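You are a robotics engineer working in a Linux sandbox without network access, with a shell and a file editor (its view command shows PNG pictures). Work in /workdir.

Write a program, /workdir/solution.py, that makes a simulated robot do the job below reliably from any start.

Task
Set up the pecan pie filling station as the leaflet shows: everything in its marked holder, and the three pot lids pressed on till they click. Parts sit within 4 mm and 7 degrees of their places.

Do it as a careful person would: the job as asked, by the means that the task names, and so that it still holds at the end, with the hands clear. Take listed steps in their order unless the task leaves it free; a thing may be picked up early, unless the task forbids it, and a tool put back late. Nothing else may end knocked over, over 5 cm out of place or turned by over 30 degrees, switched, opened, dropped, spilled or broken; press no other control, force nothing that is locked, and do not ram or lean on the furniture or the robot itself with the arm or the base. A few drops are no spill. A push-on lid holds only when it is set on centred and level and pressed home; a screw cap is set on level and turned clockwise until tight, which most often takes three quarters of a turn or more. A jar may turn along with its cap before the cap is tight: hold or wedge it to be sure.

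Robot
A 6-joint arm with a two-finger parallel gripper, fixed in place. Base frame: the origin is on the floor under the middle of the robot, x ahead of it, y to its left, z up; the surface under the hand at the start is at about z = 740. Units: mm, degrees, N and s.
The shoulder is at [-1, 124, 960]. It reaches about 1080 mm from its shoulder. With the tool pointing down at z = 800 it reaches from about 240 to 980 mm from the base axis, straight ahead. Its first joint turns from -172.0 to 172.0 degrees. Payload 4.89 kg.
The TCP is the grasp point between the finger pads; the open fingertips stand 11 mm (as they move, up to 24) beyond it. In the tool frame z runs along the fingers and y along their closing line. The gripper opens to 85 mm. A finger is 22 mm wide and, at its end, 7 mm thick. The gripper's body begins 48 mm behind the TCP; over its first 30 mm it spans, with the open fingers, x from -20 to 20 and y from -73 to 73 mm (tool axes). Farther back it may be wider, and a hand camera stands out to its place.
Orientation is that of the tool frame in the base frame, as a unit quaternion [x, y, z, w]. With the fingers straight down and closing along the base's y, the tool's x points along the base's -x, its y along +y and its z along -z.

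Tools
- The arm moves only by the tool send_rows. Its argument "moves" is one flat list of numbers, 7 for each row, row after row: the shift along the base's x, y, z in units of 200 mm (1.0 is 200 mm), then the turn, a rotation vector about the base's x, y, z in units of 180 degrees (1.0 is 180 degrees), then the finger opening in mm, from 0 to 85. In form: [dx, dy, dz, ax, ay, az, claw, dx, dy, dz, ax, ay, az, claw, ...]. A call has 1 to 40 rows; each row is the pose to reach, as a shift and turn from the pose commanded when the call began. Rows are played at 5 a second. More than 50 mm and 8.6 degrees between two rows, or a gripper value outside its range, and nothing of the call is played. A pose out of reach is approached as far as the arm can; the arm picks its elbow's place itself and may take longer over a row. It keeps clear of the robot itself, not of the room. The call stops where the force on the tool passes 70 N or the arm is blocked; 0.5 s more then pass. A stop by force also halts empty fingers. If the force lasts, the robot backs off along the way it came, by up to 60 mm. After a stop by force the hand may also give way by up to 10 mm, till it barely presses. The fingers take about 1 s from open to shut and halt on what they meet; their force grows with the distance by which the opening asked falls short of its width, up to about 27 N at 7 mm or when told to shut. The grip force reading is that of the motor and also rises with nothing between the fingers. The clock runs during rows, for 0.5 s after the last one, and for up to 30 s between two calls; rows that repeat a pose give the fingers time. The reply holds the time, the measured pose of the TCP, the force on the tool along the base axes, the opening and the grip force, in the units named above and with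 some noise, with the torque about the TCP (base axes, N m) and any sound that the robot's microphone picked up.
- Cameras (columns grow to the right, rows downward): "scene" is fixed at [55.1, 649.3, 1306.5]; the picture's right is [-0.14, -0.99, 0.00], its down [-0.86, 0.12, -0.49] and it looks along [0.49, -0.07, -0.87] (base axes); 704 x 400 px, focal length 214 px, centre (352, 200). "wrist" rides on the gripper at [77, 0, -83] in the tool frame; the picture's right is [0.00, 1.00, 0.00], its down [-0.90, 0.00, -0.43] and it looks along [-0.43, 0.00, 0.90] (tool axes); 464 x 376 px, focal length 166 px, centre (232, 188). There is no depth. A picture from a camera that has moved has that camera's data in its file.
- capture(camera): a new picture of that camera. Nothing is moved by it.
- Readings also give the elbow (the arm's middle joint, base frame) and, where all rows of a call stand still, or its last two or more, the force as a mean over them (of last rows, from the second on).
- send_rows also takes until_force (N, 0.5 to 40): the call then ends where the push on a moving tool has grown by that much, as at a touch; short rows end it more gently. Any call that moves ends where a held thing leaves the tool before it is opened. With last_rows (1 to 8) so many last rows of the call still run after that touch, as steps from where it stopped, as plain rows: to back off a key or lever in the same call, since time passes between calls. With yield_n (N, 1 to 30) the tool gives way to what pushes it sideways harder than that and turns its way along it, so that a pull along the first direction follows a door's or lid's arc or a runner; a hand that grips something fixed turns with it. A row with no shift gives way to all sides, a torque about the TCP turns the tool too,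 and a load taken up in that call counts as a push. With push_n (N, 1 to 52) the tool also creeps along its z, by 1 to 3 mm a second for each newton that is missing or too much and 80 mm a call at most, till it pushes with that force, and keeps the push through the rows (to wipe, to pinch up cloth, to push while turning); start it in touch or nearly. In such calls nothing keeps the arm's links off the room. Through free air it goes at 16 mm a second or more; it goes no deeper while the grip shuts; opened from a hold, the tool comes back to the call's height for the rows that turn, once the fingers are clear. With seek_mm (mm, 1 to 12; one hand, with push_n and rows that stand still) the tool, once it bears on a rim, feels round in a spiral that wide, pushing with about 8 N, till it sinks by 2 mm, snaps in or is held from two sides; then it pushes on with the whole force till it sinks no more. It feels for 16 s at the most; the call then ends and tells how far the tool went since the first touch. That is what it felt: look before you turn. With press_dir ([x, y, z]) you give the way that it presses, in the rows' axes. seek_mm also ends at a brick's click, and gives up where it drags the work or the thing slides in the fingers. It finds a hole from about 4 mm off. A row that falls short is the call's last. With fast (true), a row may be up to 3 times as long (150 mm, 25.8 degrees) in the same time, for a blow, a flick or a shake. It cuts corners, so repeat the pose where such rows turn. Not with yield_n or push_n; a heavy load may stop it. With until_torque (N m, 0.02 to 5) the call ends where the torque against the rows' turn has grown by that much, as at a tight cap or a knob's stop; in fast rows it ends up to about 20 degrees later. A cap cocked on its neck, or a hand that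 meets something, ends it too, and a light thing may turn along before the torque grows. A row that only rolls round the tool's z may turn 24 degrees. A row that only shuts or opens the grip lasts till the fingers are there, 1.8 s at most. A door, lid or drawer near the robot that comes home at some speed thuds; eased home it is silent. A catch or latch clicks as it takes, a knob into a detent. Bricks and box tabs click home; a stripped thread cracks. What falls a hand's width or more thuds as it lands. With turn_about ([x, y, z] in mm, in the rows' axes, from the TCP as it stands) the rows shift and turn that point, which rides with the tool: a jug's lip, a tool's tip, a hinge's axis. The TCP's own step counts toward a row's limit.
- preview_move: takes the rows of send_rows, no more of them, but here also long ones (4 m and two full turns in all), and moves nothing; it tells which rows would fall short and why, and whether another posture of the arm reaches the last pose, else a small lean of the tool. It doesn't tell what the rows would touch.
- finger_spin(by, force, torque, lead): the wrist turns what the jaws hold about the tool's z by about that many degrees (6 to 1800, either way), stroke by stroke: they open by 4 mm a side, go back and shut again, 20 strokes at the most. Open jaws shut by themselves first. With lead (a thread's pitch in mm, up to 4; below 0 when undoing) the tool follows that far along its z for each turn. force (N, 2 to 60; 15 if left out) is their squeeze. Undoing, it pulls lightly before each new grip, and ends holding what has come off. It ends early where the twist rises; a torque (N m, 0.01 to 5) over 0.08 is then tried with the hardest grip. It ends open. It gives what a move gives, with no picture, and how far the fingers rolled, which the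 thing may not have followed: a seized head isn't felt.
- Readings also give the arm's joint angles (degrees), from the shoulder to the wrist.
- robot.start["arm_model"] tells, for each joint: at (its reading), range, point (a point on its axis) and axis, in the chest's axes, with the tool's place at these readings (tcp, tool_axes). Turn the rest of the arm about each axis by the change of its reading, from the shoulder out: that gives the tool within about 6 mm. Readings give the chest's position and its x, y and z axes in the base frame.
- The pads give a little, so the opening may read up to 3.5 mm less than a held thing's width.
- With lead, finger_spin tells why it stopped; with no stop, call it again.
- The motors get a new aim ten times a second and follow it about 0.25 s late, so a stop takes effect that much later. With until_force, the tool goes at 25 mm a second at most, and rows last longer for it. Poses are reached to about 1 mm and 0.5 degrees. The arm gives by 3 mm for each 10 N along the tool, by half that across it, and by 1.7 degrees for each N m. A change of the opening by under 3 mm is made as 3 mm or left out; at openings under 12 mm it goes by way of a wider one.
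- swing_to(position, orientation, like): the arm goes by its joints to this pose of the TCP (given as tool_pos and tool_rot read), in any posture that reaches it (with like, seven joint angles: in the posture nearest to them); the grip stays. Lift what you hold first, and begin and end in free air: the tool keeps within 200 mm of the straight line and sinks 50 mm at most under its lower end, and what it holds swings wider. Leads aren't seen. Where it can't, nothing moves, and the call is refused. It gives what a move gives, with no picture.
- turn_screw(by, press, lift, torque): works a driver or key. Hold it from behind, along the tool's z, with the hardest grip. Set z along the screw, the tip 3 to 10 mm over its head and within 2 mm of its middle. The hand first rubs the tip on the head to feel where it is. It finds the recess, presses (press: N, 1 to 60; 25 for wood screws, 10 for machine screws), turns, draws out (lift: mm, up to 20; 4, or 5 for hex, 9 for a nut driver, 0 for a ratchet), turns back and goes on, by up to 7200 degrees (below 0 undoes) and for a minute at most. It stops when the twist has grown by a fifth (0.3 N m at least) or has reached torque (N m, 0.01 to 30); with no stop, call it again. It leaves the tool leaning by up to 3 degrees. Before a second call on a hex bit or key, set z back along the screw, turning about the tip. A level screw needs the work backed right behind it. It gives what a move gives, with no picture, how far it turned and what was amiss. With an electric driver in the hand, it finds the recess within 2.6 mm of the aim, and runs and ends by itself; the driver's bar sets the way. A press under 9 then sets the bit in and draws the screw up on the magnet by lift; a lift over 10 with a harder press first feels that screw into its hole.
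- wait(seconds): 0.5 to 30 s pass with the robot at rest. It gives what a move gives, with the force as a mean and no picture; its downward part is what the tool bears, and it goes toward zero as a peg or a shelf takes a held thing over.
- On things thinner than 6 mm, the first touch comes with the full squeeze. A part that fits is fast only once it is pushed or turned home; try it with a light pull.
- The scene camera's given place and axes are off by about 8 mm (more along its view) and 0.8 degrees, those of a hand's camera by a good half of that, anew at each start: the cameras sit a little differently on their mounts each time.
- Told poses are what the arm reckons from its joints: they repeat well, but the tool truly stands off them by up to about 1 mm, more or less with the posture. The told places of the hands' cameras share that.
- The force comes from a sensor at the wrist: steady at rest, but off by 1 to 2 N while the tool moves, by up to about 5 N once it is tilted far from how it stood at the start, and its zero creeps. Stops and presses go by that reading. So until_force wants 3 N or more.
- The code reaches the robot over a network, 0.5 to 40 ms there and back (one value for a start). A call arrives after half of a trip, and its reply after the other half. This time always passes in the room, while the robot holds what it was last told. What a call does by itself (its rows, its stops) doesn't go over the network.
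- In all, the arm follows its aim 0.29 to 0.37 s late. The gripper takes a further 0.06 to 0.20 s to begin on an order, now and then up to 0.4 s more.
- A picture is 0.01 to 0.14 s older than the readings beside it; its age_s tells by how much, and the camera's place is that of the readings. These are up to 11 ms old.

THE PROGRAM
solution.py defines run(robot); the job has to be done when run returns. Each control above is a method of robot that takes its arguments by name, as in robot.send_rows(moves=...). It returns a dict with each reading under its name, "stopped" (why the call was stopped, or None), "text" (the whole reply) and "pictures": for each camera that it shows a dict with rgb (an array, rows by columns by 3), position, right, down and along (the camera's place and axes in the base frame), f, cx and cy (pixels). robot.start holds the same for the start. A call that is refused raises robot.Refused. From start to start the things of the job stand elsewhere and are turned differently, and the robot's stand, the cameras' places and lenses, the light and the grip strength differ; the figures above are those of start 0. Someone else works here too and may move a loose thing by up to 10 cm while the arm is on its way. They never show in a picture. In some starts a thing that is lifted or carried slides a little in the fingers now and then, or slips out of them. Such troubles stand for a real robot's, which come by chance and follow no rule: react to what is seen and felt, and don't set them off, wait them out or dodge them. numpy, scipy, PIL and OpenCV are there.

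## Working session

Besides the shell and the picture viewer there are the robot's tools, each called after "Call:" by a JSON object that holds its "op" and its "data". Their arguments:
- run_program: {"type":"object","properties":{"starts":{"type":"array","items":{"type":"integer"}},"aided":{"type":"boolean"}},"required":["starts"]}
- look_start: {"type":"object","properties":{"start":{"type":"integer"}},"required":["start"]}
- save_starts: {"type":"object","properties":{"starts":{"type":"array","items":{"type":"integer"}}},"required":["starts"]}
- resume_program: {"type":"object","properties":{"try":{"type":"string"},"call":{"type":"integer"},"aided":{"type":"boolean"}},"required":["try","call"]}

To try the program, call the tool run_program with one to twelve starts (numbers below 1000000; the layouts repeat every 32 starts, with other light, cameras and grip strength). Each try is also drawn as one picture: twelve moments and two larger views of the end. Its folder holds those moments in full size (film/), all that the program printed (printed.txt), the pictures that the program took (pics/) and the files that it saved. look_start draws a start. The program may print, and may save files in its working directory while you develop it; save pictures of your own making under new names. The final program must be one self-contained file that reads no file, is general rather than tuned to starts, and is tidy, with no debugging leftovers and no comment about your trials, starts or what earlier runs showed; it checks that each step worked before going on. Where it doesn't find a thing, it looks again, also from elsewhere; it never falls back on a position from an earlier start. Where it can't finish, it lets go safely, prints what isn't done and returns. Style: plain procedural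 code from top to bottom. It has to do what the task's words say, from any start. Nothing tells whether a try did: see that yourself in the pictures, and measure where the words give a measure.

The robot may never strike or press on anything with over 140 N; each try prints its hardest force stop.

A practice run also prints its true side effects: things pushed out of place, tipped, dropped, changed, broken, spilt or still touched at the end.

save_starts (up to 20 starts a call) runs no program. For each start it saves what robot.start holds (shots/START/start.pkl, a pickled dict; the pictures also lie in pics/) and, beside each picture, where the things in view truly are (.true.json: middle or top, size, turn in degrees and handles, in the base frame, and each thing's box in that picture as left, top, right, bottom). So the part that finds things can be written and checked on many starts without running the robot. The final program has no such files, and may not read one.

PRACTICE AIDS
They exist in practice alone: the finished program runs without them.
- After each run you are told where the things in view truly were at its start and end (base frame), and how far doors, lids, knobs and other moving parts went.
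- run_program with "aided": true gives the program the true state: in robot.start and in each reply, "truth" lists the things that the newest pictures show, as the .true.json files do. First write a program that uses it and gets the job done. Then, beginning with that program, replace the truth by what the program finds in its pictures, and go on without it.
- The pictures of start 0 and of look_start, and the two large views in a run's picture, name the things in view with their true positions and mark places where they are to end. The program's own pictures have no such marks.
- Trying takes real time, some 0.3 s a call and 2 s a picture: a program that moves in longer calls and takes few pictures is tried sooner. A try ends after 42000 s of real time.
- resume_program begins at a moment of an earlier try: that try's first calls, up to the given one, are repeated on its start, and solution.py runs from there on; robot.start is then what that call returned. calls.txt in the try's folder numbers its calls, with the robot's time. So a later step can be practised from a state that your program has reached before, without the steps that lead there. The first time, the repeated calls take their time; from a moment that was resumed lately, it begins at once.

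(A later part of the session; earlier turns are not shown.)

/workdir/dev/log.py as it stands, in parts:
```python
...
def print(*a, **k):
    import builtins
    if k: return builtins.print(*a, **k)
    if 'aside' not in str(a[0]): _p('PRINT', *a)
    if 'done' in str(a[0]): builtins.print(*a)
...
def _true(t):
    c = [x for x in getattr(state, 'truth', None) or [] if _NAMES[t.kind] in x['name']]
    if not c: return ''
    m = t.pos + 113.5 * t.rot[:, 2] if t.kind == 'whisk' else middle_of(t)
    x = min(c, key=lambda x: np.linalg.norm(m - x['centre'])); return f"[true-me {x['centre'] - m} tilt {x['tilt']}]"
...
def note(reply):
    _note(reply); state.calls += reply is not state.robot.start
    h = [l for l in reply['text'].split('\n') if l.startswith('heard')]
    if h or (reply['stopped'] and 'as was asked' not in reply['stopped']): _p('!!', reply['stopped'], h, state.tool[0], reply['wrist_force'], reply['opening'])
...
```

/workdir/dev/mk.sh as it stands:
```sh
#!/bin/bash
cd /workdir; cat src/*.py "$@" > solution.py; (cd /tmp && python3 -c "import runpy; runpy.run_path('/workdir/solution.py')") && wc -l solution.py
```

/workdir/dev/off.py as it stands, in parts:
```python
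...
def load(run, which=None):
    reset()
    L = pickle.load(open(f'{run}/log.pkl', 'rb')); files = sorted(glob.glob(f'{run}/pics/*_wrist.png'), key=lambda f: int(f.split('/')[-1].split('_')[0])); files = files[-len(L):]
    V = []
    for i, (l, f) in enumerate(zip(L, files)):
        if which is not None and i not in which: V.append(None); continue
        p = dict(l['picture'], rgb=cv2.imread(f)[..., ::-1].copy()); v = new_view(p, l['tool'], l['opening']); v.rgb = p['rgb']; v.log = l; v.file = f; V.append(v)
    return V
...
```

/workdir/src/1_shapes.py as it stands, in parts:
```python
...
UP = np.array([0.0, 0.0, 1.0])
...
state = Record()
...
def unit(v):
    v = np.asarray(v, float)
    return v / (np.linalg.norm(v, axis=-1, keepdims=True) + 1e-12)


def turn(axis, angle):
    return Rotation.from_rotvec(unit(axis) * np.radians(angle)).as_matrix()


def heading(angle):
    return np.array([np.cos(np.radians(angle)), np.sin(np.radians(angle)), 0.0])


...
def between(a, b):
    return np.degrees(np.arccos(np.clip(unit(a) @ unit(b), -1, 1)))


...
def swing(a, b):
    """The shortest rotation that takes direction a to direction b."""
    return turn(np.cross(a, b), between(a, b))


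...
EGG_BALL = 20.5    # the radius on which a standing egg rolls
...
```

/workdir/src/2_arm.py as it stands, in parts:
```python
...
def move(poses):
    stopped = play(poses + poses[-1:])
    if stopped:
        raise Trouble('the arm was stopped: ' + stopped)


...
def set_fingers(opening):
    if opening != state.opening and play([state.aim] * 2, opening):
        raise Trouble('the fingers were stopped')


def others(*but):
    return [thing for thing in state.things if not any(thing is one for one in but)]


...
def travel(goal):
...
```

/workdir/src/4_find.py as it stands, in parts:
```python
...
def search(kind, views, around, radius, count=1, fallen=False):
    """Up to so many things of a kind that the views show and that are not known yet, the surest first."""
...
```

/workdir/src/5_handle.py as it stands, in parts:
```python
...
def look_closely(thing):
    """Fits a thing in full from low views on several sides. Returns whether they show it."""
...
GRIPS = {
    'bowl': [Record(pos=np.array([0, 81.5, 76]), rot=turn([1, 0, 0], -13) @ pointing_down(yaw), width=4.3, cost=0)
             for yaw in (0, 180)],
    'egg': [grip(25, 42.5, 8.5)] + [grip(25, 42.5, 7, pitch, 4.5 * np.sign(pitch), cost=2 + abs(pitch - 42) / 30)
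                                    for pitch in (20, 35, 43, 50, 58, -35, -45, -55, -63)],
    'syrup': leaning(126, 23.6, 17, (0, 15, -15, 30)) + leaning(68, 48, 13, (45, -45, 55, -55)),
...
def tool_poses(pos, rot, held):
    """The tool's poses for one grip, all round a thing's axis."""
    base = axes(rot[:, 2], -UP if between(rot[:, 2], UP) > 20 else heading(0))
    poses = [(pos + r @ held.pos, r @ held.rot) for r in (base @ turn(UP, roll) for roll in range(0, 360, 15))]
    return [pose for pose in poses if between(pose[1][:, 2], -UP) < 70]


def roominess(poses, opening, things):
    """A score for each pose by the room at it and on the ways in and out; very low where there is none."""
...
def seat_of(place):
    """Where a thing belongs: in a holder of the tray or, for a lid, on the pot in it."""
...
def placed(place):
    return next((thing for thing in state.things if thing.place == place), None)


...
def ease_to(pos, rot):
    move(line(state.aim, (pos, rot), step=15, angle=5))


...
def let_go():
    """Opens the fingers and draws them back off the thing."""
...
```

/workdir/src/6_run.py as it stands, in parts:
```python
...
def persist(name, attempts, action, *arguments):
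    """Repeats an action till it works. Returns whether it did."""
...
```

View /workdir/view/a.png

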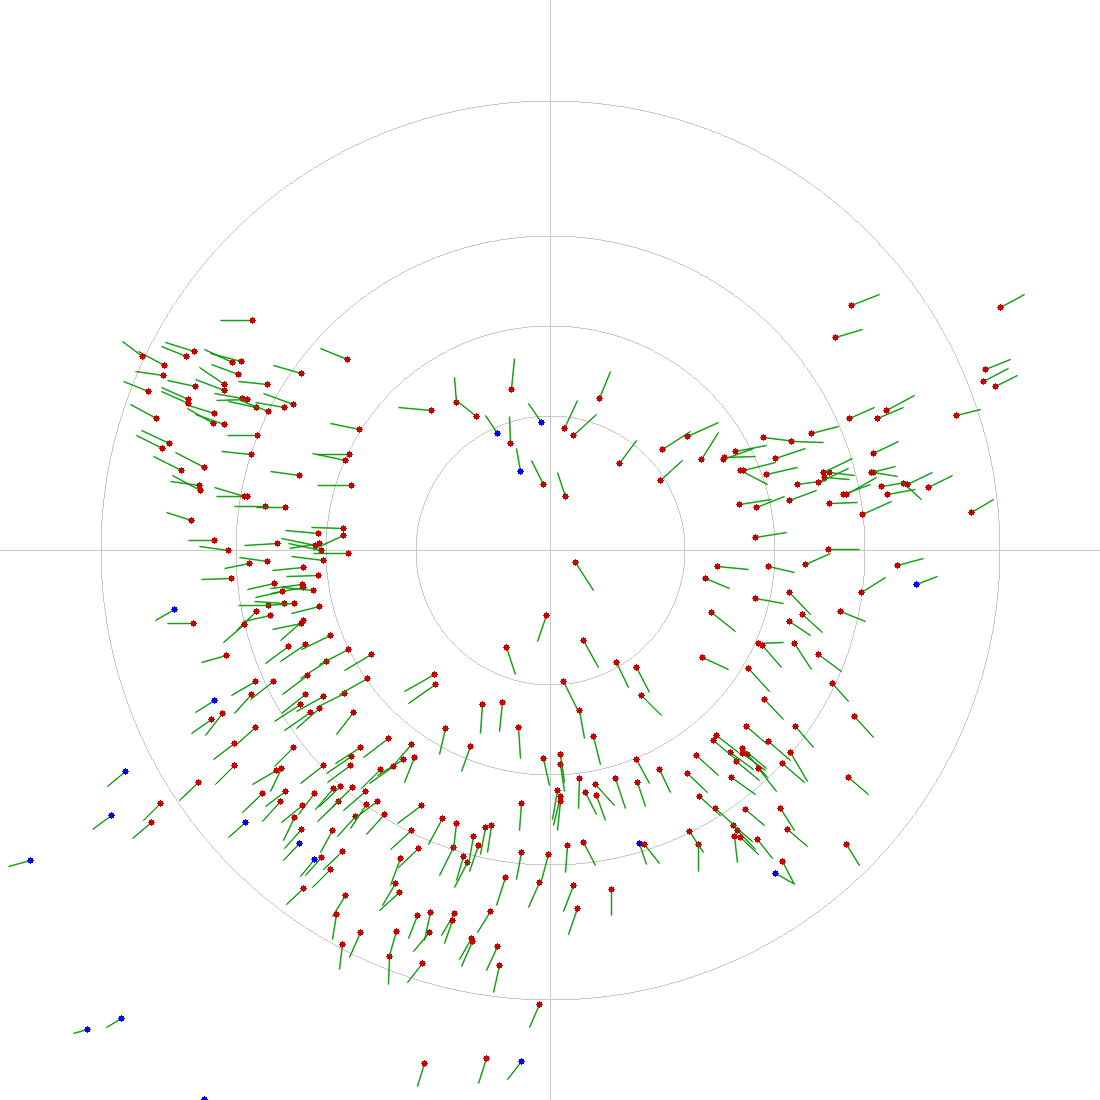

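```bash
cd /workdir && cat > dev/exp_egg2.py <<'E'

def run(robot):
    state.robot, state.hands, state.things, state.held, state.lost = robot, {}, [], None, None
    state.mount, state.wood, state.opening, state.clicks = np.zeros(6), np.array([5.1, 0.2, -0.33]), 85, 0
    state.tray = None; note(robot.start); state.aim = state.tool
    persist('looking round', 3, take_stock)
    places = ['egg 3', 'egg 2', 'egg 1']
    for place in places:
        for _ in range(4):
            if placed(place) is None: persist(place, 1, try_step, 'egg', place)
    R = []
    def snap(thing):
        ok = look_closely(thing); return dict(pos=thing.pos.copy(), rot=thing.rot.copy(), truth=_true(thing), ok=ok, t=state.reply['time'])
    n = 0
    for rnd in range(6):
        recs = []
        for place in places:
            thing, seat = placed(place), seat_of(place)
            if thing is None: continue
            tau = [2.5, 3.5, 4.3][(n + rnd) % 3]; perp = rnd % 2; n += 1
            rec = dict(rnd=rnd, place=place, tau=tau, perp=perp, seat=seat.pos, pre=(thing.pos.copy(), thing.rot.copy()), post=[], tries=[])
            thing.pos[2] = seat.pos[2] + EGG_BALL * (1 - thing.rot[2, 2])
            ball = thing.pos + EGG_BALL * thing.rot[:, 2]
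            u = unit(2 * unit((ball - seat.pos) * [1, 1, 0]) + unit(thing.rot[:, 2] * [1, 1, 0])); w = np.cross(UP, u)
            poses = tool_poses(thing.pos, thing.rot, GRIPS['egg'][0]); sc = roominess(poses, 54, others(thing))
            pos, rot = poses[np.argmax([30 * abs(r[:, 1] @ (w if perp else u)) + s / 5 - between(r[:, 0], state.aim[1][:, 0]) / 90 for (p, r), s in zip(poses, sc)])]
            travel((pos - 53 * rot[:, 2], rot)); set_fingers(54)
            ease_to(pos, rot); rec['at'] = state.tool
            set_fingers(37.5); p0, r0 = rec['grip'] = state.tool; rec['gripF'] = state.reply['wrist_force']; rec['u'] = u
            dy = (thing.pos + 25 * thing.rot[:, 2] - p0) @ r0[:, 1]; rec['dy'] = dy
            thing.rot = swing(thing.rot[:, 2], 25 * thing.rot[:, 2] - dy * r0[:, 1]) @ thing.rot
            state.held, state.in_hand, state.width = thing, ((thing.pos - p0) @ r0, r0.T @ thing.rot), state.reply['opening']; thing.place = None
            axis = turn(w, tau) @ UP; foot = ball + 0.1 * u - EGG_BALL * axis
            righting = swing(thing.rot[:, 2], axis)
            pos, rot = foot + righting @ (p0 - thing.pos), righting @ r0
            for k in range(8):
                nudge = turn(UP + 0.3 * heading(100 * k), 0.7 * (k > 0) * (-1) ** k)
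                p, r = foot + nudge @ (pos - foot), nudge @ rot
                move([(state.aim[0] + 1.5 * UP, state.aim[1]), (p + 1.5 * UP, r), (p, r)])
                e = thing.pos - foot; rec['tries'].append(e)
                if abs(e @ w) < 0.15 + 0.03 * k and abs(e @ u) < 0.3 + 0.03 * k: break
            rec.update(rel=(thing.pos.copy(), thing.rot.copy()), tool=state.tool, relF=state.reply['wrist_force'])
            let_go(); thing.place = place
            rec['post'].append(snap(thing)); R.append(rec); recs.append((rec, thing))
        for waits in ((1,), (4,)) if rnd < 5 else ((1,), (4,), (12,)):
            for _ in range(waits[0]): note(robot.wait(seconds=30))
            for rec, thing in recs: rec['post'].append(snap(thing))
        _pk.dump(R, open('exp.pkl', 'wb'))
E
dev/mk.sh dev/log.py dev/exp_egg2.py
```

```text
1552 solution.py
```

Call:
{"op": "run_program", "data": {"starts": [47,51,56,74,76], "aided": true}}

```text
start 47: the program crashed; ended at 1892 s after 850 calls; force stops 0; side effects: fs egg0 is still touched; picture: runs/026_start47/film.png
truly, at the start (base frame, mm): filling station tray middle [521.0, 504.0, 763.0], turned 135.0 degrees; small mixing bowl middle [311.0, 780.0, 778.0], turned 141.0 degrees; brown egg middle [386.0, 406.0, 759.0], turned 44.0 degrees; brown egg middle [5.0, 699.0, 759.0], turned -114.0 degrees; brown egg middle [169.0, 673.0, 759.0], turned -61.0 degrees; sugar pot middle [917.0, 42.0, 782.0], turned 131.0 degrees; pecan pot middle [557.0, 163.0, 782.0], turned 73.0 degrees; chocolate chip pot middle [951.0, 336.0, 782.0], turned 71.0 degrees; corn syrup bottle middle [797.0, 336.0, 807.0], turned -16.0 degrees; bourbon bottle middle [644.0, 218.0, 796.0], turned 154.0 degrees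; short whisk middle [433.0, 282.0, 759.0], turned -34.0 degrees; pot lid middle [796.0, -74.0, 747.0], turned -36.0 degrees; pot lid middle [767.0, 183.0, 747.0], turned 158.0 degrees; pot lid middle [795.0, 86.0, 747.0], turned 135.0 degrees
truly, at the end (base frame, mm): filling station tray middle [521.0, 504.0, 763.0], turned 135.0 degrees; small mixing bowl middle [311.0, 780.0, 778.0], turned 141.0 degrees; brown egg middle [510.0, 624.0, 779.0], turned -102.0 degrees; brown egg middle [455.0, 679.0, 779.0], turned -98.0 degrees; brown egg middle [564.0, 571.0, 779.0], turned -103.0 degrees; sugar pot middle [917.0, 42.0, 782.0], turned 131.0 degrees; pecan pot middle [557.0, 163.0, 782.0], turned 73.0 degrees; chocolate chip pot middle [951.0, 336.0, 782.0], turned 71.0 degrees; corn syrup bottle middle [797.0, 336.0, 807.0], turned -16.0 degrees; short whisk middle [433.0, 282.0, 759.0], turned -34.0 degrees; pot lid middle [796.0, -74.0, 747.0], turned -36.0 degrees; pot lid middle [795.0, 86.0, 747.0], turned 135.0 degrees; leaflet middle [736.0, 687.0, 873.0], turned -44.0 degrees; egg flat middle [171.0, 596.0, 749.0], turned -44.0 degrees
Traceback (most recent call last):
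  File "solution.py", line 1543, in run
    move([(state.aim[0] + 1.5 * UP, state.aim[1]), (p + 1.5 * UP, r), (p, r)])
    ~~~~^^^^^^^^^^^^^^^^^^^^^^^^^^^^^^^^^^^^^^^^^^^^^^^^^^^^^^^^^^^^^^^^^^^^^^
  File "solution.py", line 337, in move
    stopped = play(poses + poses[-1:])
  File "solution.py", line 325, in play
    note(state.robot.send_rows(moves=rows_for(poses[first:first + 40]), **options))
         ~~~~~~~~~~~~~~~~~~~~~^^^^^^^^^^^^^^^^^^^^^^^^^^^^^^^^^^^^^^^^^^^^^^^^^^^^
Refused: row 2 steps farther than a row can; nothing moved

start 51: the program ran to its end; ended at 2557 s after 1047 calls; force stops 0; side effects: none; picture: runs/026_start51/film.png
truly, at the start (base frame, mm): filling station tray middle [478.0, 456.0, 763.0], turned 142.0 degrees; small mixing bowl middle [247.0, 763.0, 778.0], turned 153.0 degrees; brown egg middle [95.0, 729.0, 760.0], turned -20.0 degrees; brown egg middle [92.0, 545.0, 759.0], turned -144.0 degrees; brown egg middle [232.0, 465.0, 759.0], turned 81.0 degrees; sugar pot middle [876.0, 311.0, 782.0], turned -88.0 degrees; pecan pot middle [752.0, 192.0, 782.0], turned -101.0 degrees; chocolate chip pot middle [717.0, -83.0, 782.0], turned -79.0 degrees; corn syrup bottle middle [704.0, 259.0, 807.0], turned -138.0 degrees; bourbon bottle middle [649.0, 85.0, 796.0], turned -92.0 degrees; short whisk middle [339.0, 309.0, 759.0], turned -48.0 degrees; pot lid middle [614.0, 166.0, 747.0], turned 168.0 degrees; pot lid middle [750.0, 19.0, 747.0], turned 64.0 degrees; pot lid middle [619.0, 2.0, 747.0], turned 85.0 degrees; leaflet middle [701.0, 645.0, 873.0], turned -41.0 degrees
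truly, at the end (base frame, mm): filling station tray middle [478.0, 456.0, 763.0], turned 142.0 degrees; small mixing bowl middle [247.0, 763.0, 778.0], turned 153.0 degrees; brown egg middle [516.0, 528.0, 779.0], turned 18.0 degrees; brown egg middle [396.0, 624.0, 779.0], turned 157.0 degrees; brown egg middle [452.0, 576.0, 779.0], turned -112.0 degrees; sugar pot middle [876.0, 311.0, 782.0], turned -88.0 degrees; pecan pot middle [752.0, 192.0, 782.0], turned -101.0 degrees; chocolate chip pot middle [717.0, -83.0, 782.0], turned -79.0 degrees; corn syrup bottle middle [704.0, 259.0, 807.0], turned -138.0 degrees; bourbon bottle middle [649.0, 85.0, 796.0], turned -92.0 degrees; short whisk middle [339.0, 309.0, 759.0], turned -48.0 degrees; pot lid middle [614.0, 166.0, 747.0], turned 168.0 degrees; pot lid middle [750.0, 19.0, 747.0], turned 64.0 degrees; pot lid middle [619.0, 2.0, 747.0], turned 85.0 degrees; leaflet middle [701.0, 645.0, 873.0], turned -41.0 degrees; egg flat middle [119.0, 635.0, 749.0], turned -45.0 degrees

start 56: the program crashed; ended at 288 s after 173 calls; force stops 0; side effects: fs egg2 is still touched; fs tray is still touched; picture: runs/026_start56/film.png
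truly, at the start (base frame, mm): filling station tray middle [602.0, 18.0, 763.0], turned -98.0 degrees; small mixing bowl middle [637.0, 415.0, 778.0], turned -44.0 degrees; brown egg middle [474.0, 434.0, 772.0], turned -163.0 degrees; brown egg middle [379.0, 578.0, 759.0], turned -140.0 degrees; brown egg middle [397.0, 287.0, 759.0], turned 12.0 degrees; sugar pot middle [515.0, -261.0, 782.0], turned 88.0 degrees; pecan pot middle [607.0, -265.0, 782.0], turned -72.0 degrees; chocolate chip pot middle [563.0, -443.0, 782.0], turned 3.0 degrees; corn syrup bottle middle [395.0, -431.0, 807.0], turned 58.0 degrees; bourbon bottle middle [408.0, -145.0, 796.0], turned 122.0 degrees; short whisk middle [384.0, 117.0, 759.0], turned -91.0 degrees; pot lid middle [429.0, -325.0, 747.0], turned -115.0 degrees; pot lid middle [817.0, -180.0, 747.0], turned -152.0 degrees; pot lid middle [827.0, -318.0, 747.0], turned -156.0 degrees
truly, at the end (base frame, mm): filling station tray middle [602.0, 18.0, 763.0], turned -98.0 degrees; small mixing bowl middle [637.0, 415.0, 778.0], turned -44.0 degrees; brown egg middle [518.0, 13.0, 779.0], turned -163.0 degrees; brown egg middle [501.0, -143.0, 779.0], turned -16.0 degrees; brown egg middle [511.0, -68.0, 779.0], turned 40.0 degrees; sugar pot middle [515.0, -261.0, 782.0], turned 88.0 degrees; pecan pot middle [607.0, -265.0, 782.0], turned -72.0 degrees; corn syrup bottle middle [395.0, -431.0, 807.0], turned 58.0 degrees; bourbon bottle middle [408.0, -145.0, 796.0], turned 122.0 degrees; short whisk middle [384.0, 117.0, 759.0], turned -91.0 degrees; pot lid middle [429.0, -325.0, 747.0], turned -115.0 degrees; pot lid middle [817.0, -180.0, 747.0], turned -152.0 degrees; pot lid middle [827.0, -318.0, 747.0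], turned -156.0 degrees; leaflet middle [898.0, 125.0, 873.0], turned -90.0 degrees
Traceback (most recent call last):
  File "solution.py", line 1543, in run
    move([(state.aim[0] + 1.5 * UP, state.aim[1]), (p + 1.5 * UP, r), (p, r)])
    ~~~~^^^^^^^^^^^^^^^^^^^^^^^^^^^^^^^^^^^^^^^^^^^^^^^^^^^^^^^^^^^^^^^^^^^^^^
  File "solution.py", line 337, in move
    stopped = play(poses + poses[-1:])
  File "solution.py", line 325, in play
    note(state.robot.send_rows(moves=rows_for(poses[first:first + 40]), **options))
         ~~~~~~~~~~~~~~~~~~~~~^^^^^^^^^^^^^^^^^^^^^^^^^^^^^^^^^^^^^^^^^^^^^^^^^^^^
Refused: row 2 steps farther than a row can; nothing moved

start 74: the program crashed; ended at 1682 s after 791 calls; force stops 0; side effects: fs egg2 is still touched; fs tray is still touched; picture: runs/026_start74/film.png
truly, at the start (base frame, mm): filling station tray middle [446.0, 386.0, 763.0], turned -49.0 degrees; small mixing bowl middle [277.0, 784.0, 778.0], turned 41.0 degrees; brown egg middle [164.0, 633.0, 759.0], turned 47.0 degrees; brown egg middle [-23.0, 752.0, 759.0], turned -81.0 degrees; brown egg middle [219.0, 427.0, 760.0], turned 93.0 degrees; sugar pot middle [552.0, 30.0, 782.0], turned -46.0 degrees; pecan pot middle [755.0, -25.0, 782.0], turned 129.0 degrees; chocolate chip pot middle [865.0, 56.0, 782.0], turned 14.0 degrees; corn syrup bottle middle [810.0, 206.0, 807.0], turned -166.0 degrees; bourbon bottle middle [743.0, 277.0, 796.0], turned -75.0 degrees; short whisk middle [284.0, 273.0, 759.0], turned -40.0 degrees; pot lid middle [656.0, 214.0, 747.0], turned 116.0 degrees; pot lid middle [682.0, 70.0, 747.0], turned -171.0 degrees; pot lid middle [701.0, -107.0, 747.0], turned -86.0 degrees; egg flat middle [103.0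, 527.0, 749.0], turned -45.0 degrees; leaflet middle [607.0, 581.0, 873.0], turned -47.0 degrees
truly, at the end (base frame, mm): filling station tray middle [447.0, 386.0, 763.0], turned -49.0 degrees; small mixing bowl middle [277.0, 784.0, 778.0], turned 41.0 degrees; brown egg middle [500.0, 207.0, 779.0], turned 62.0 degrees; brown egg middle [451.0, 264.0, 779.0], turned 41.0 degrees; brown egg middle [396.0, 322.0, 780.0], turned -42.0 degrees; sugar pot middle [552.0, 30.0, 782.0], turned -46.0 degrees; pecan pot middle [755.0, -25.0, 782.0], turned 129.0 degrees; chocolate chip pot middle [865.0, 56.0, 782.0], turned 14.0 degrees; corn syrup bottle middle [810.0, 206.0, 807.0], turned -166.0 degrees; bourbon bottle middle [743.0, 277.0, 796.0], turned -75.0 degrees; short whisk middle [284.0, 273.0, 759.0], turned -40.0 degrees; pot lid middle [656.0, 214.0, 747.0], turned 116.0 degrees; pot lid middle [682.0, 70.0, 747.0], turned -171.0 degrees; pot lid middle [701.0, -107.0, 747.0], turned -86.0 degrees; leaflet middle [607.0, 581.0, 873.0], turned -47.0 degrees; egg flat middle [103.0, 527.0, 749.0], turned -45.0 degrees
Traceback (most recent call last):
  File "solution.py", line 1543, in run
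    move([(state.aim[0] + 1.5 * UP, state.aim[1]), (p + 1.5 * UP, r), (p, r)])
    ~~~~^^^^^^^^^^^^^^^^^^^^^^^^^^^^^^^^^^^^^^^^^^^^^^^^^^^^^^^^^^^^^^^^^^^^^^
  File "solution.py", line 337, in move
    stopped = play(poses + poses[-1:])
  File "solution.py", line 325, in play
    note(state.robot.send_rows(moves=rows_for(poses[first:first + 40]), **options))
         ~~~~~~~~~~~~~~~~~~~~~^^^^^^^^^^^^^^^^^^^^^^^^^^^^^^^^^^^^^^^^^^^^^^^^^^^^
Refused: row 2 steps farther than a row can; nothing moved

start 76: the program ran to its end; ended at 2559 s after 1009 calls; force stops 0; side effects: none; picture: runs/026_start76/film.png
truly, at the start (base frame, mm): filling station tray middle [513.0, 496.0, 763.0], turned -45.0 degrees; small mixing bowl middle [397.0, 849.0, 778.0], turned -132.0 degrees; brown egg middle [242.0, 861.0, 759.0], turned 97.0 degrees; brown egg middle [243.0, 438.0, 759.0], turned -48.0 degrees; brown egg middle [270.0, 674.0, 760.0], turned -70.0 degrees; sugar pot middle [805.0, 361.0, 782.0], turned 96.0 degrees; pecan pot middle [529.0, 166.0, 782.0], turned 33.0 degrees; chocolate chip pot middle [806.0, 37.0, 782.0], turned 86.0 degrees; corn syrup bottle middle [628.0, 187.0, 807.0], turned 152.0 degrees; bourbon bottle middle [818.0, 241.0, 796.0], turned 13.0 degrees; short whisk middle [398.0, 338.0, 759.0], turned -41.0 degrees; pot lid middle [687.0, 263.0, 747.0], turned 97.0 degrees; pot lid middle [733.0, 148.0, 747.0], turned 176.0 degrees; pot lid middle [731.0, -29.0, 747.0], turned -44.0 degrees; leaflet middle [780.0, 651.0, 873.0], turned -38.0 degrees
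truly, at the end (base frame, mm): filling station tray middle [513.0, 496.0, 763.0], turned -45.0 degrees; small mixing bowl middle [397.0, 849.0, 778.0], turned -132.0 degrees; brown egg middle [471.0, 426.0, 779.0], turned 6.0 degrees; brown egg middle [526.0, 370.0, 779.0], turned -25.0 degrees; sugar pot middle [805.0, 361.0, 782.0], turned 96.0 degrees; chocolate chip pot middle [806.0, 37.0, 782.0], turned 86.0 degrees; bourbon bottle middle [818.0, 241.0, 796.0], turned 13.0 degrees; short whisk middle [398.0, 338.0, 759.0], turned -41.0 degrees; pot lid middle [731.0, -29.0, 747.0], turned -44.0 degrees; leaflet middle [780.0, 651.0, 873.0], turned -38.0 degrees; egg flat middle [138.0, 633.0, 749.0], turned -45.0 degrees
```

```bash
cd /workdir && cat > dev/expb.py <<'E'
exec(open('/workdir/dev/off.py').read())
import re
np.set_printoptions(formatter=dict(float=lambda v:f'{v:4.1f}'))
for run in sys.argv[1:]:
    if not os.path.exists(run+'/exp.pkl'): continue
    for r in sorted(pickle.load(open(run+'/exp.pkl','rb')),key=lambda r:r['place']):
        u=r['u']; F=np.array([u[:2],np.cross(UP,u)[:2]]); s=r['seat']
        th=lambda R: F@R[:2,2]*57.3
        c=lambda p,R: F@(p+20.5*R[:,2]-s)[:2]
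        tr=lambda q:(re.search(r'tilt (\d+)',q['truth']) or [0,'?'])[1]
        print(run[-2:],r['place'][-1],r['rnd'],f"y.u{abs(r['tool'][1][:,1]@u):.1f} k{len(r['tries'])}",'pre',th(r['pre'][1]),'rel',th(r['rel'][1]),c(*r['rel']),'->',c(r['post'][0]['pos'],r['post'][0]['rot']),' '.join(f"{th(q['rot'])}{tr(q)}" for q in r['post']), [round(q['t']-r['post'][0]['t']) for q in r['post']][1:] if r['rnd'] in (0,5) else '')
E
python3 dev/expb.py runs/026_*
```

```text
47 1 0 y.u1.0 k8 pre [ 7.2 -2.2] rel [ 4.2  0.2] [ 2.1  0.8] -> [ 2.1 -0.3] [ 3.7 -2.5]4 [ 3.8 -2.9]4 [ 3.6 -2.6]4 [61, 213]
47 1 1 y.u0.1 k8 pre [ 4.1 -1.5] rel [ 2.4  0.5] [ 2.2  1.2] -> [ 2.1  0.5] [ 2.3 -1.3]2 [ 2.4 -1.4]2 [ 2.3 -1.6]2 
47 1 2 y.u1.0 k8 pre [ 2.4 -1.5] rel [ 3.6  0.2] [ 1.7  1.7] -> [ 1.8  1.4] [ 5.8 -1.4]6 [ 5.9 -1.5]6 [ 5.7 -1.5]6 
47 1 3 y.u0.1 k8 pre [ 4.8 -3.4] rel [ 4.3  0.4] [ 2.3  1.5] -> [-1.7  0.6] [-5.6 -0.0]6 [-6.4 -0.1]6 [-5.8 -0.0]6 
47 1 4 y.u1.0 k8 pre [ 5.6  1.5] rel [ 2.9 -0.2] [ 1.7 -1.2] -> [ 1.9  0.1] [ 4.0  4.3]6 [ 4.3  3.9]6 [ 4.5  4.0]6 
47 2 0 y.u1.0 k2 pre [ 5.9 -0.4] rel [ 3.2  0.1] [ 2.1  0.3] -> [ 2.2  0.3] [ 4.0  0.1]4 [ 3.9  0.6]4 [ 3.7  0.5]4 [88, 240]
47 2 1 y.u0.1 k2 pre [ 3.8 -0.1] rel [ 4.2  0.2] [ 2.3  0.3] -> [ 2.2 -0.1] [ 4.2 -0.5]5 [ 4.0 -0.6]5 [ 3.7 -0.8]5 
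47 2 2 y.u1.0 k8 pre [ 3.7 -0.6] rel [ 2.7  0.0] [ 2.5  1.2] -> [-1.7  1.0] [-6.2 -2.2]7 [-6.9 -2.0]7 [-6.9 -2.0]7 
47 2 3 y.u0.1 k8 pre [ 6.1  3.8] rel [ 3.2 -0.5] [ 1.6 -1.6] -> [ 1.9 -0.7] [ 4.7  3.0]6 [ 5.2  3.4]6 [ 5.3  3.5]6 
47 2 4 y.u1.0 k8 pre [ 5.0  3.9] rel [ 4.6 -0.1] [ 1.1 -1.8] -> [ 1.5  1.3] [ 7.1  7.9]11 [ 7.0  8.7]11 [ 7.2  8.8]11 
47 3 0 y.u1.0 k8 pre [ 5.4  1.0] rel [ 2.6  0.1] [ 1.6 -1.0] -> [ 2.0  0.3] [ 4.9  3.2]6 [ 5.5  3.1]6 [ 5.6  2.9]6 [108, 261]
47 3 1 y.u0.0 k8 pre [ 6.1  1.6] rel [ 3.3 -0.2] [ 1.4 -1.1] -> [ 2.1 -0.3] [ 5.2  1.9]6 [ 6.0  1.7]6 [ 5.7  1.7]6 
47 3 2 y.u1.0 k8 pre [ 5.7  1.7] rel [ 4.0 -0.0] [ 1.4 -1.0] -> [ 1.9 -0.4] [ 6.6  1.4]7 [ 7.1  1.5]7 [ 7.1  1.1]7 
47 3 3 y.u0.1 k8 pre [ 6.9  1.9] rel [ 2.5 -0.2] [ 1.3 -1.1] -> [ 1.9 -0.8] [ 4.2  2.1]4 [ 4.6  2.2]4 [ 4.5  2.0]4 
47 3 4 y.u1.0 k8 pre [ 4.2  2.5] rel [ 3.7 -0.1] [ 1.2 -0.9] -> [ 1.9 -0.2] [ 6.0  3.5]7 [ 5.8  2.5]6 [ 5.9  2.6]6 
51 1 0 y.u1.0 k8 pre [ 7.8 -1.2] rel [ 4.2 -0.2] [ 0.8  0.0] -> [ 1.7  0.5] [ 6.2  1.3]7 [ 6.3  1.3]7 [ 6.3  1.5]7 [58, 208]
51 1 1 y.u0.1 k8 pre [ 6.4 -0.3] rel [ 2.6  0.0] [ 1.2  0.4] -> [ 1.8 -0.0] [ 5.4 -0.4]6 [ 5.5 -0.4]6 [ 5.5 -0.3]6 
51 1 2 y.u1.0 k8 pre [ 5.5 -0.2] rel [ 3.3 -0.1] [ 1.1  0.4] -> [ 1.5  0.1] [ 7.9 -1.1]8 [ 7.9 -1.3]8 [ 8.0 -1.3]8 
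51 1 3 y.u0.1 k8 pre [ 8.1 -1.0] rel [ 4.5 -0.0] [ 0.3  0.2] -> [ 1.4 -0.2] [ 8.6 -0.4]9 [ 8.7 -0.2]9 [ 8.7 -0.3]9 
51 1 4 y.u1.0 k8 pre [ 8.7  0.5] rel [ 2.6  0.1] [ 0.1  0.4] -> [ 1.4  0.0] [ 8.4  0.6]9 [ 8.4  0.7]9 [ 8.5  0.5]9 
51 1 5 y.u0.0 k8 pre [ 8.5  0.4] rel [ 3.4  0.2] [ 0.2  0.2] -> [ 1.5  0.0] [ 7.9  0.1]8 [ 7.9 -0.0]8 [ 7.9 -0.0]8 [ 7.9  0.0]8 [59, 210, 604]
51 2 0 y.u1.0 k7 pre [ 6.5  2.2] rel [ 3.3 -0.2] [ 1.9 -0.5] -> [ 2.0 -0.4] [ 3.2 -0.1]3 [ 3.3 -0.5]3 [ 3.3 -0.5]3 [82, 232]
51 2 1 y.u0.1 k8 pre [ 3.3  0.2] rel [ 4.4  0.1] [ 2.6 -0.8] -> [ 1.9 -0.3] [ 4.8  1.1]4 [ 4.7  1.3]4 [ 4.6  1.3]4 
51 2 2 y.u1.0 k8 pre [ 4.6  1.3] rel [ 2.4 -0.2] [ 1.9 -0.9] -> [ 2.1 -0.1] [ 4.0  3.1]5 [ 3.9  3.4]5 [ 4.0  3.3]5 
51 2 3 y.u0.1 k8 pre [ 4.6  2.4] rel [ 3.3  0.1] [ 1.9 -1.9] -> [ 1.8 -1.3] [ 3.5  2.5]3 [ 3.3  2.7]3 [ 3.3  2.7]3 
51 2 4 y.u1.0 k8 pre [ 2.6  3.4] rel [ 4.0 -0.1] [ 1.7 -1.9] -> [ 2.0  0.4] [ 4.5  7.6]8 [ 4.3  7.7]8 [ 4.3  7.8]8 
51 2 5 y.u0.1 k8 pre [ 7.6  4.8] rel [ 2.4 -0.1] [ 1.8 -2.5] -> [ 1.3 -1.8] [ 3.5  1.8]3 [ 3.6  1.7]3 [ 3.5  1.5]3 [ 3.5  1.8]3 [85, 236, 630]
51 3 0 y.u1.0 k1 pre [ 6.0 -0.5] rel [ 2.4  0.2] [ 2.1  0.2] -> [ 1.2 -1.4] [ 2.4 -4.5]6 [ 2.3 -4.4]6 [ 2.3 -4.3]6 [107, 257]
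51 3 1 y.u0.0 k6 pre [ 4.9 -0.5] rel [ 3.3  0.3] [ 2.0  0.3] -> [ 2.0 -0.1] [ 3.7 -0.5]4 [ 3.8 -0.7]4 [ 3.6 -0.6]4 
51 3 2 y.u1.0 k8 pre [ 3.6 -0.3] rel [ 4.1  0.2] [ 2.8  0.0] -> [ 2.1  0.6] [ 3.1 -0.4]4 [ 2.9 -0.5]4 [ 3.0 -0.6]4 
51 3 3 y.u0.0 k8 pre [ 2.9 -0.9] rel [ 2.8 -0.3] [ 2.7  1.0] -> [-1.3 -1.1] [-8.4 -5.5]10 [-8.6 -5.5]10 [-8.5 -5.6]10 
51 3 4 y.u0.8 k8 pre [10.1 -0.6] rel [ 3.2  0.3] [ 0.5 -0.3] -> [ 1.7  0.3] [ 7.7  2.4]9 [ 8.6  1.5]9 [ 8.5  1.3]9 
51 3 5 y.u0.1 k8 pre [ 8.6  1.2] rel [ 4.0  0.2] [ 0.2  0.0] -> [ 1.6  0.1] [ 9.9  2.9]11 [10.1  2.9]11 [10.1  3.0]11 [10.2  3.2]11 [109, 260, 654]
74 1 0 y.u1.0 k6 pre [ 8.0 -0.5] rel [ 4.6  0.1] [ 2.1  0.1] -> [ 1.6 -0.4] [ 2.9 -1.1]4 [ 2.9 -1.1]4 [ 2.9 -1.2]4 [64, 220]
74 1 1 y.u0.1 k8 pre [ 3.1 -0.3] rel [ 2.6 -0.2] [ 1.5  0.8] -> [ 0.1 -1.6] [-1.8 -9.9]10 [-1.6 -9.7]10 [-1.6 -9.9]10 
74 1 2 y.u1.0 k8 pre [ 9.9 -1.2] rel [ 3.7 -0.6] [ 1.4  1.0] -> [ 1.7  0.9] [ 8.2 -3.1]9 [ 8.2 -3.0]9 [ 8.2 -3.0]9 
74 1 3 y.u0.0 k8 pre [ 7.3 -4.8] rel [ 4.7 -0.3] [ 1.1  1.8] -> [ 1.7  0.2] [ 8.8 -7.5]12 [ 8.8 -7.2]12 [ 9.0 -7.3]12 
74 2 0 y.u1.0 k8 pre [10.6  0.0] rel [ 3.1  0.2] [ 2.2  0.2] -> [ 2.1 -0.6] [ 4.9 -0.6]5 [ 5.1 -0.5]5 [ 5.0 -0.6]5 [88, 244]
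74 2 1 y.u0.1 k5 pre [ 5.0  0.5] rel [ 4.2  0.5] [ 2.3  0.0] -> [ 2.3 -0.0] [ 4.3  0.3]5 [ 4.6  0.5]5 [ 4.5  0.5]5 
74 2 2 y.u1.0 k4 pre [ 4.5  0.4] rel [ 2.5  0.3] [ 2.7 -0.1] -> [ 2.3 -0.0] [ 1.5  1.4]2 [ 1.6  1.6]2 [ 1.6  1.6]2 
74 2 3 y.u0.0 k8 pre [ 1.9  1.1] rel [ 3.1 -0.2] [ 2.9 -1.0] -> [-1.7  0.2] [-9.2  6.1]11 [-7.6  6.8]10 [-7.7  6.8]10 
74 3 0 y.u1.0 k8 pre [ 3.5  1.2] rel [ 2.4 -0.3] [ 0.9 -0.8] -> [ 1.4  0.1] [ 8.1 -0.5]8 [ 8.1 -0.6]8 [ 8.2 -0.5]8 [112, 268]
74 3 1 y.u0.2 k8 pre [ 8.2 -0.7] rel [ 3.6 -0.2] [ 0.6  0.1] -> [ 1.6  0.1] [ 7.5 -0.5]7 [ 7.6 -0.7]7 [ 7.6 -0.6]7 
74 3 2 y.u1.0 k8 pre [ 7.5 -0.8] rel [ 4.5 -0.4] [ 0.5  0.0] -> [ 1.5  0.2] [ 9.0 -1.5]9 [ 9.1 -1.7]9 [ 9.0 -1.8]9 
74 3 3 y.u0.1 k8 pre [ 8.9 -2.1] rel [ 2.8  0.2] [ 0.4  0.3] -> [ 1.9  0.4] [ 7.2 -1.3]7 [ 7.6 -1.5]7 [ 7.5 -1.2]7 
76 1 0 y.u0.9 k3 pre [ 8.2  0.5] rel [ 4.1 -0.2] [ 1.2 -0.3] -> [ 1.4 -0.9] [ 5.2 -1.5]6 [ 5.3 -1.6]6 [ 5.2 -1.4]6 [62, 216]
76 1 1 y.u0.1 k5 pre [ 5.3  0.9] rel [ 2.7 -0.0] [ 1.7 -0.4] -> [ 0.5  1.0] [ 1.9 10.1]10 [ 1.8 10.2]10 [ 1.7 10.2]10 
76 1 2 y.u1.0 k8 pre [10.2  1.9] rel [ 3.4 -0.1] [ 0.7 -0.6] -> [ 1.2 -0.3] [ 8.5  1.2]9 [ 8.5  1.2]9 [ 8.4  1.3]9 
76 1 3 y.u0.0 k8 pre [ 8.2  2.3] rel [ 4.7  0.0] [ 0.4 -0.6] -> [ 1.2 -0.4] [ 9.4  2.4]10 [ 9.3  2.5]10 [ 9.3  2.6]10 
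76 1 4 y.u1.0 k7 pre [ 9.0  3.7] rel [ 2.3 -0.3] [ 1.2 -0.7] -> [ 1.6  0.0] [ 6.0  2.3]6 [ 6.1  2.3]6 [ 6.0  2.3]6 
76 1 5 y.u0.0 k8 pre [ 6.2  1.5] rel [ 3.5  0.3] [ 0.9 -0.8] -> [ 1.3  0.1] [ 6.5  3.2]7 [ 6.4  3.0]7 [ 6.4  3.2]7 [ 6.4  3.1]7 [61, 214, 611]
76 2 0 y.u1.0 k7 pre [ 3.0 -1.0] rel [ 3.6  0.4] [ 2.0  0.4] -> [ 2.0  0.1] [ 5.3 -1.3]5 [ 5.4 -1.3]5 [ 5.3 -1.4]5 [80, 234]
76 2 1 y.u0.0 k5 pre [ 5.4 -1.1] rel [ 4.1 -0.0] [ 2.2  0.5] -> [ 1.5  1.6] [ 3.7 -1.8]4 [ 3.5 -1.9]4 [ 3.5 -1.8]4 
76 2 2 y.u1.0 k1 pre [ 2.5 -3.0] rel [ 2.5  0.2] [ 2.0  0.8] -> [ 1.9  0.1] [ 6.3 -4.3]7 [ 6.4 -4.1]7 [ 6.5 -4.0]7 
76 2 3 y.u0.0 k8 pre [ 7.1 -2.8] rel [ 3.9 -0.5] [ 2.0  0.9] -> [ 1.7  1.4] [ 2.7  1.1]3 [ 2.5  1.0]3 [ 2.5  1.1]3 
76 2 4 y.u1.0 k1 pre [ 2.7 -0.5] rel [ 4.3  0.3] [ 2.2  0.3] -> [-1.2  1.1] [-6.7  1.2]7 [-6.8  1.4]7 [-6.8  1.4]7 
76 2 5 y.u0.0 k8 pre [ 6.6  2.2] rel [ 2.9  0.2] [ 0.3 -0.6] -> [ 1.5 -0.7] [ 6.7  2.3]6 [ 6.6  2.3]6 [ 6.6  2.3]6 [ 6.5  2.3]6 [89, 242, 639]
76 3 0 y.u1.0 k8 pre [ 8.8 -0.8] rel [ 2.7 -0.6] [ 1.7  0.2] -> [ 1.9  0.5] [ 7.0  1.1]7 [ 7.2  0.9]7 [ 7.3  0.9]7 [104, 258]
76 3 1 y.u0.1 k8 pre [ 7.3 -0.1] rel [ 3.5  0.0] [ 1.5  0.6] -> [ 1.8 -0.4] [ 6.6 -3.4]7 [ 6.6 -3.6]7 [ 6.7 -3.7]7 
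76 3 2 y.u1.0 k8 pre [ 7.6 -1.1] rel [ 4.6  0.0] [ 1.2  1.1] -> [ 1.7  0.7] [ 9.9 -0.2]10 [10.2 -0.2]10 [10.1 -0.1]10 
76 3 3 y.u0.1 k7 pre [ 9.7 -2.7] rel [ 2.4  0.4] [ 1.8  0.5] -> [ 2.1  0.8] [ 4.1 -3.1]4 [ 4.2 -3.1]4 [ 4.1 -3.1]4 
76 3 4 y.u1.0 k8 pre [ 4.0 -3.2] rel [ 3.7  0.3] [ 1.7  1.2] -> [ 1.9  0.1] [ 7.6 -2.0]7 [ 7.9 -1.4]8 [ 8.0 -1.4]8 
76 3 5 y.u0.0 k8 pre [ 7.8 -2.0] rel [ 4.2 -0.2] [ 1.6  1.1] -> [-1.7 -0.9] [-8.2 -7.5]11 [-8.1 -7.6]11 [-8.2 -7.5]11 [-8.0 -7.6]11 [118, 271, 667]
```

```bash
cd /workdir && cat > /tmp/q.py <<'E'
exec(open('/workdir/dev/off.py').read())
np.set_printoptions(formatter=dict(float=lambda v:f'{v:5.2f}'))
for run in ['runs/026_start51']:
    for r in sorted(pickle.load(open(run+'/exp.pkl','rb')),key=lambda r:r['place'])[:12]:
        u=r['u']; F=np.array([u,np.cross(UP,u),UP]); s=r['seat']
        p,R=r['pre']; print(r['place'],r['rnd'],'cpre',F@(p+20.5*R[:,2]-s),'dy %.2f'%r['dy'],'at',F@(r['grip'][0]-r['at'][0]),'F',r['gripF'],r['relF'], 'e',*[F@e for e in r['tries'][:4]])
E
python3 /tmp/q.py
```

```text
egg 1 0 cpre [ 1.26  0.09 19.61] dy -0.66 at [-0.14  0.01  0.30] F [-0.9, 0.3, 3.5] [-0.4, 0.3, 1.0] e [-0.52 -0.09  0.19] [-0.55  0.07  0.09] [-0.60 -0.16  0.09] [-0.84  0.06  0.20]
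egg 1 1 cpre [ 1.77  0.04 19.69] dy 0.04 at [ 0.04 -0.09  0.20] F [-0.4, 0.2, 1.5] [-0.4, 0.3, 1.8] e [-0.81  0.41 -0.03] [-0.81  0.41 -0.03] [-0.86  0.28  0.07] [-0.77  0.32 -0.03]
egg 1 2 cpre [ 1.86  0.03 19.74] dy -1.16 at [ 0.00  0.00  0.20] F [0.2, 0.0, 3.8] [-0.1, 0.6, 2.0] e [-1.11  0.19 -0.02] [-0.87  0.63 -0.12] [-0.43  0.22 -0.12] [-0.43  0.39 -0.12]
egg 1 3 cpre [ 1.53  0.10 19.65] dy 0.19 at [ 0.00  0.00  0.20] F [0.0, 1.0, 1.2] [0.3, 0.7, 1.6] e [-1.14  0.49  0.26] [-1.15  0.46  0.26] [-1.03  0.40  0.25] [-1.23  0.44  0.26]
egg 1 4 cpre [ 1.36 -0.04 19.59] dy -1.00 at [ 1.08 -0.06  1.20] F [1.5, -1.6, 3.5] [0.1, 0.9, 1.7] e [-1.30  0.41  0.17] [-1.39  0.43  0.17] [-1.17  0.37  0.17] [-1.33  0.13  0.17]
egg 1 5 cpre [ 1.43 -0.03 19.61] dy -0.07 at [-0.72  0.05  0.00] F [-0.2, -0.8, 3.1] [0.1, -0.1, 0.6] e [-1.13  0.63  0.32] [-1.47 -0.04  0.52] [-1.19 -0.20  0.52] [-1.98 -0.06  0.52]
egg 2 0 cpre [ 1.89 -0.30 19.78] dy 0.11 at [-0.13  0.05  0.20] F [-0.3, 0.1, 1.0] [0.3, 1.3, 1.2] e [ 0.18 -0.51  0.52] [-0.03 -0.45  0.22] [-0.12 -0.51  0.12] [-0.04 -0.48  0.12]
egg 2 1 cpre [ 2.06 -0.05 19.84] dy -0.42 at [ 0.03  0.14  0.20] F [0.7, -0.1, 1.9] [-0.2, 0.4, 1.4] e [-0.44 -0.89  0.02] [-0.33 -0.68  0.72] [-0.44 -0.83  0.32] [-0.15 -0.52 -0.18]
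egg 2 2 cpre [ 1.99 -0.27 19.86] dy 0.41 at [-0.08 -0.06  0.30] F [0.4, 0.5, 1.8] [0.0, 0.3, 1.3] e [-0.11 -0.48 -0.09] [ 0.02 -0.56  0.22] [-0.13 -0.63 -0.09] [-0.11 -0.96  0.31]
egg 2 3 cpre [ 2.02 -0.48 19.82] dy -1.08 at [ 0.00  0.00  0.20] F [0.6, 0.4, 1.9] [0.3, 0.5, 1.4] e [-0.29 -1.02  0.03] [-0.35 -1.28  0.02] [-0.39 -1.54  0.02] [-0.08 -1.49  0.20]
egg 2 4 cpre [ 2.01 -0.87 19.84] dy 0.09 at [-0.14  0.02  0.20] F [-0.1, -0.4, 1.4] [1.8, 0.4, 2.0] e [-0.20 -0.68  0.52] [-0.42 -0.85  0.62] [-0.39 -1.09  0.93] [-0.30 -1.21  0.29]
egg 2 5 cpre [ 1.95 -0.54 19.96] dy -1.18 at [-0.31  0.77  0.60] F [0.5, 0.2, 3.9] [0.9, 0.2, 0.6] e [-0.49 -1.78  0.07] [-0.37 -1.86  0.07] [-0.38 -1.86  0.07] [-0.26 -1.95  0.07]
```

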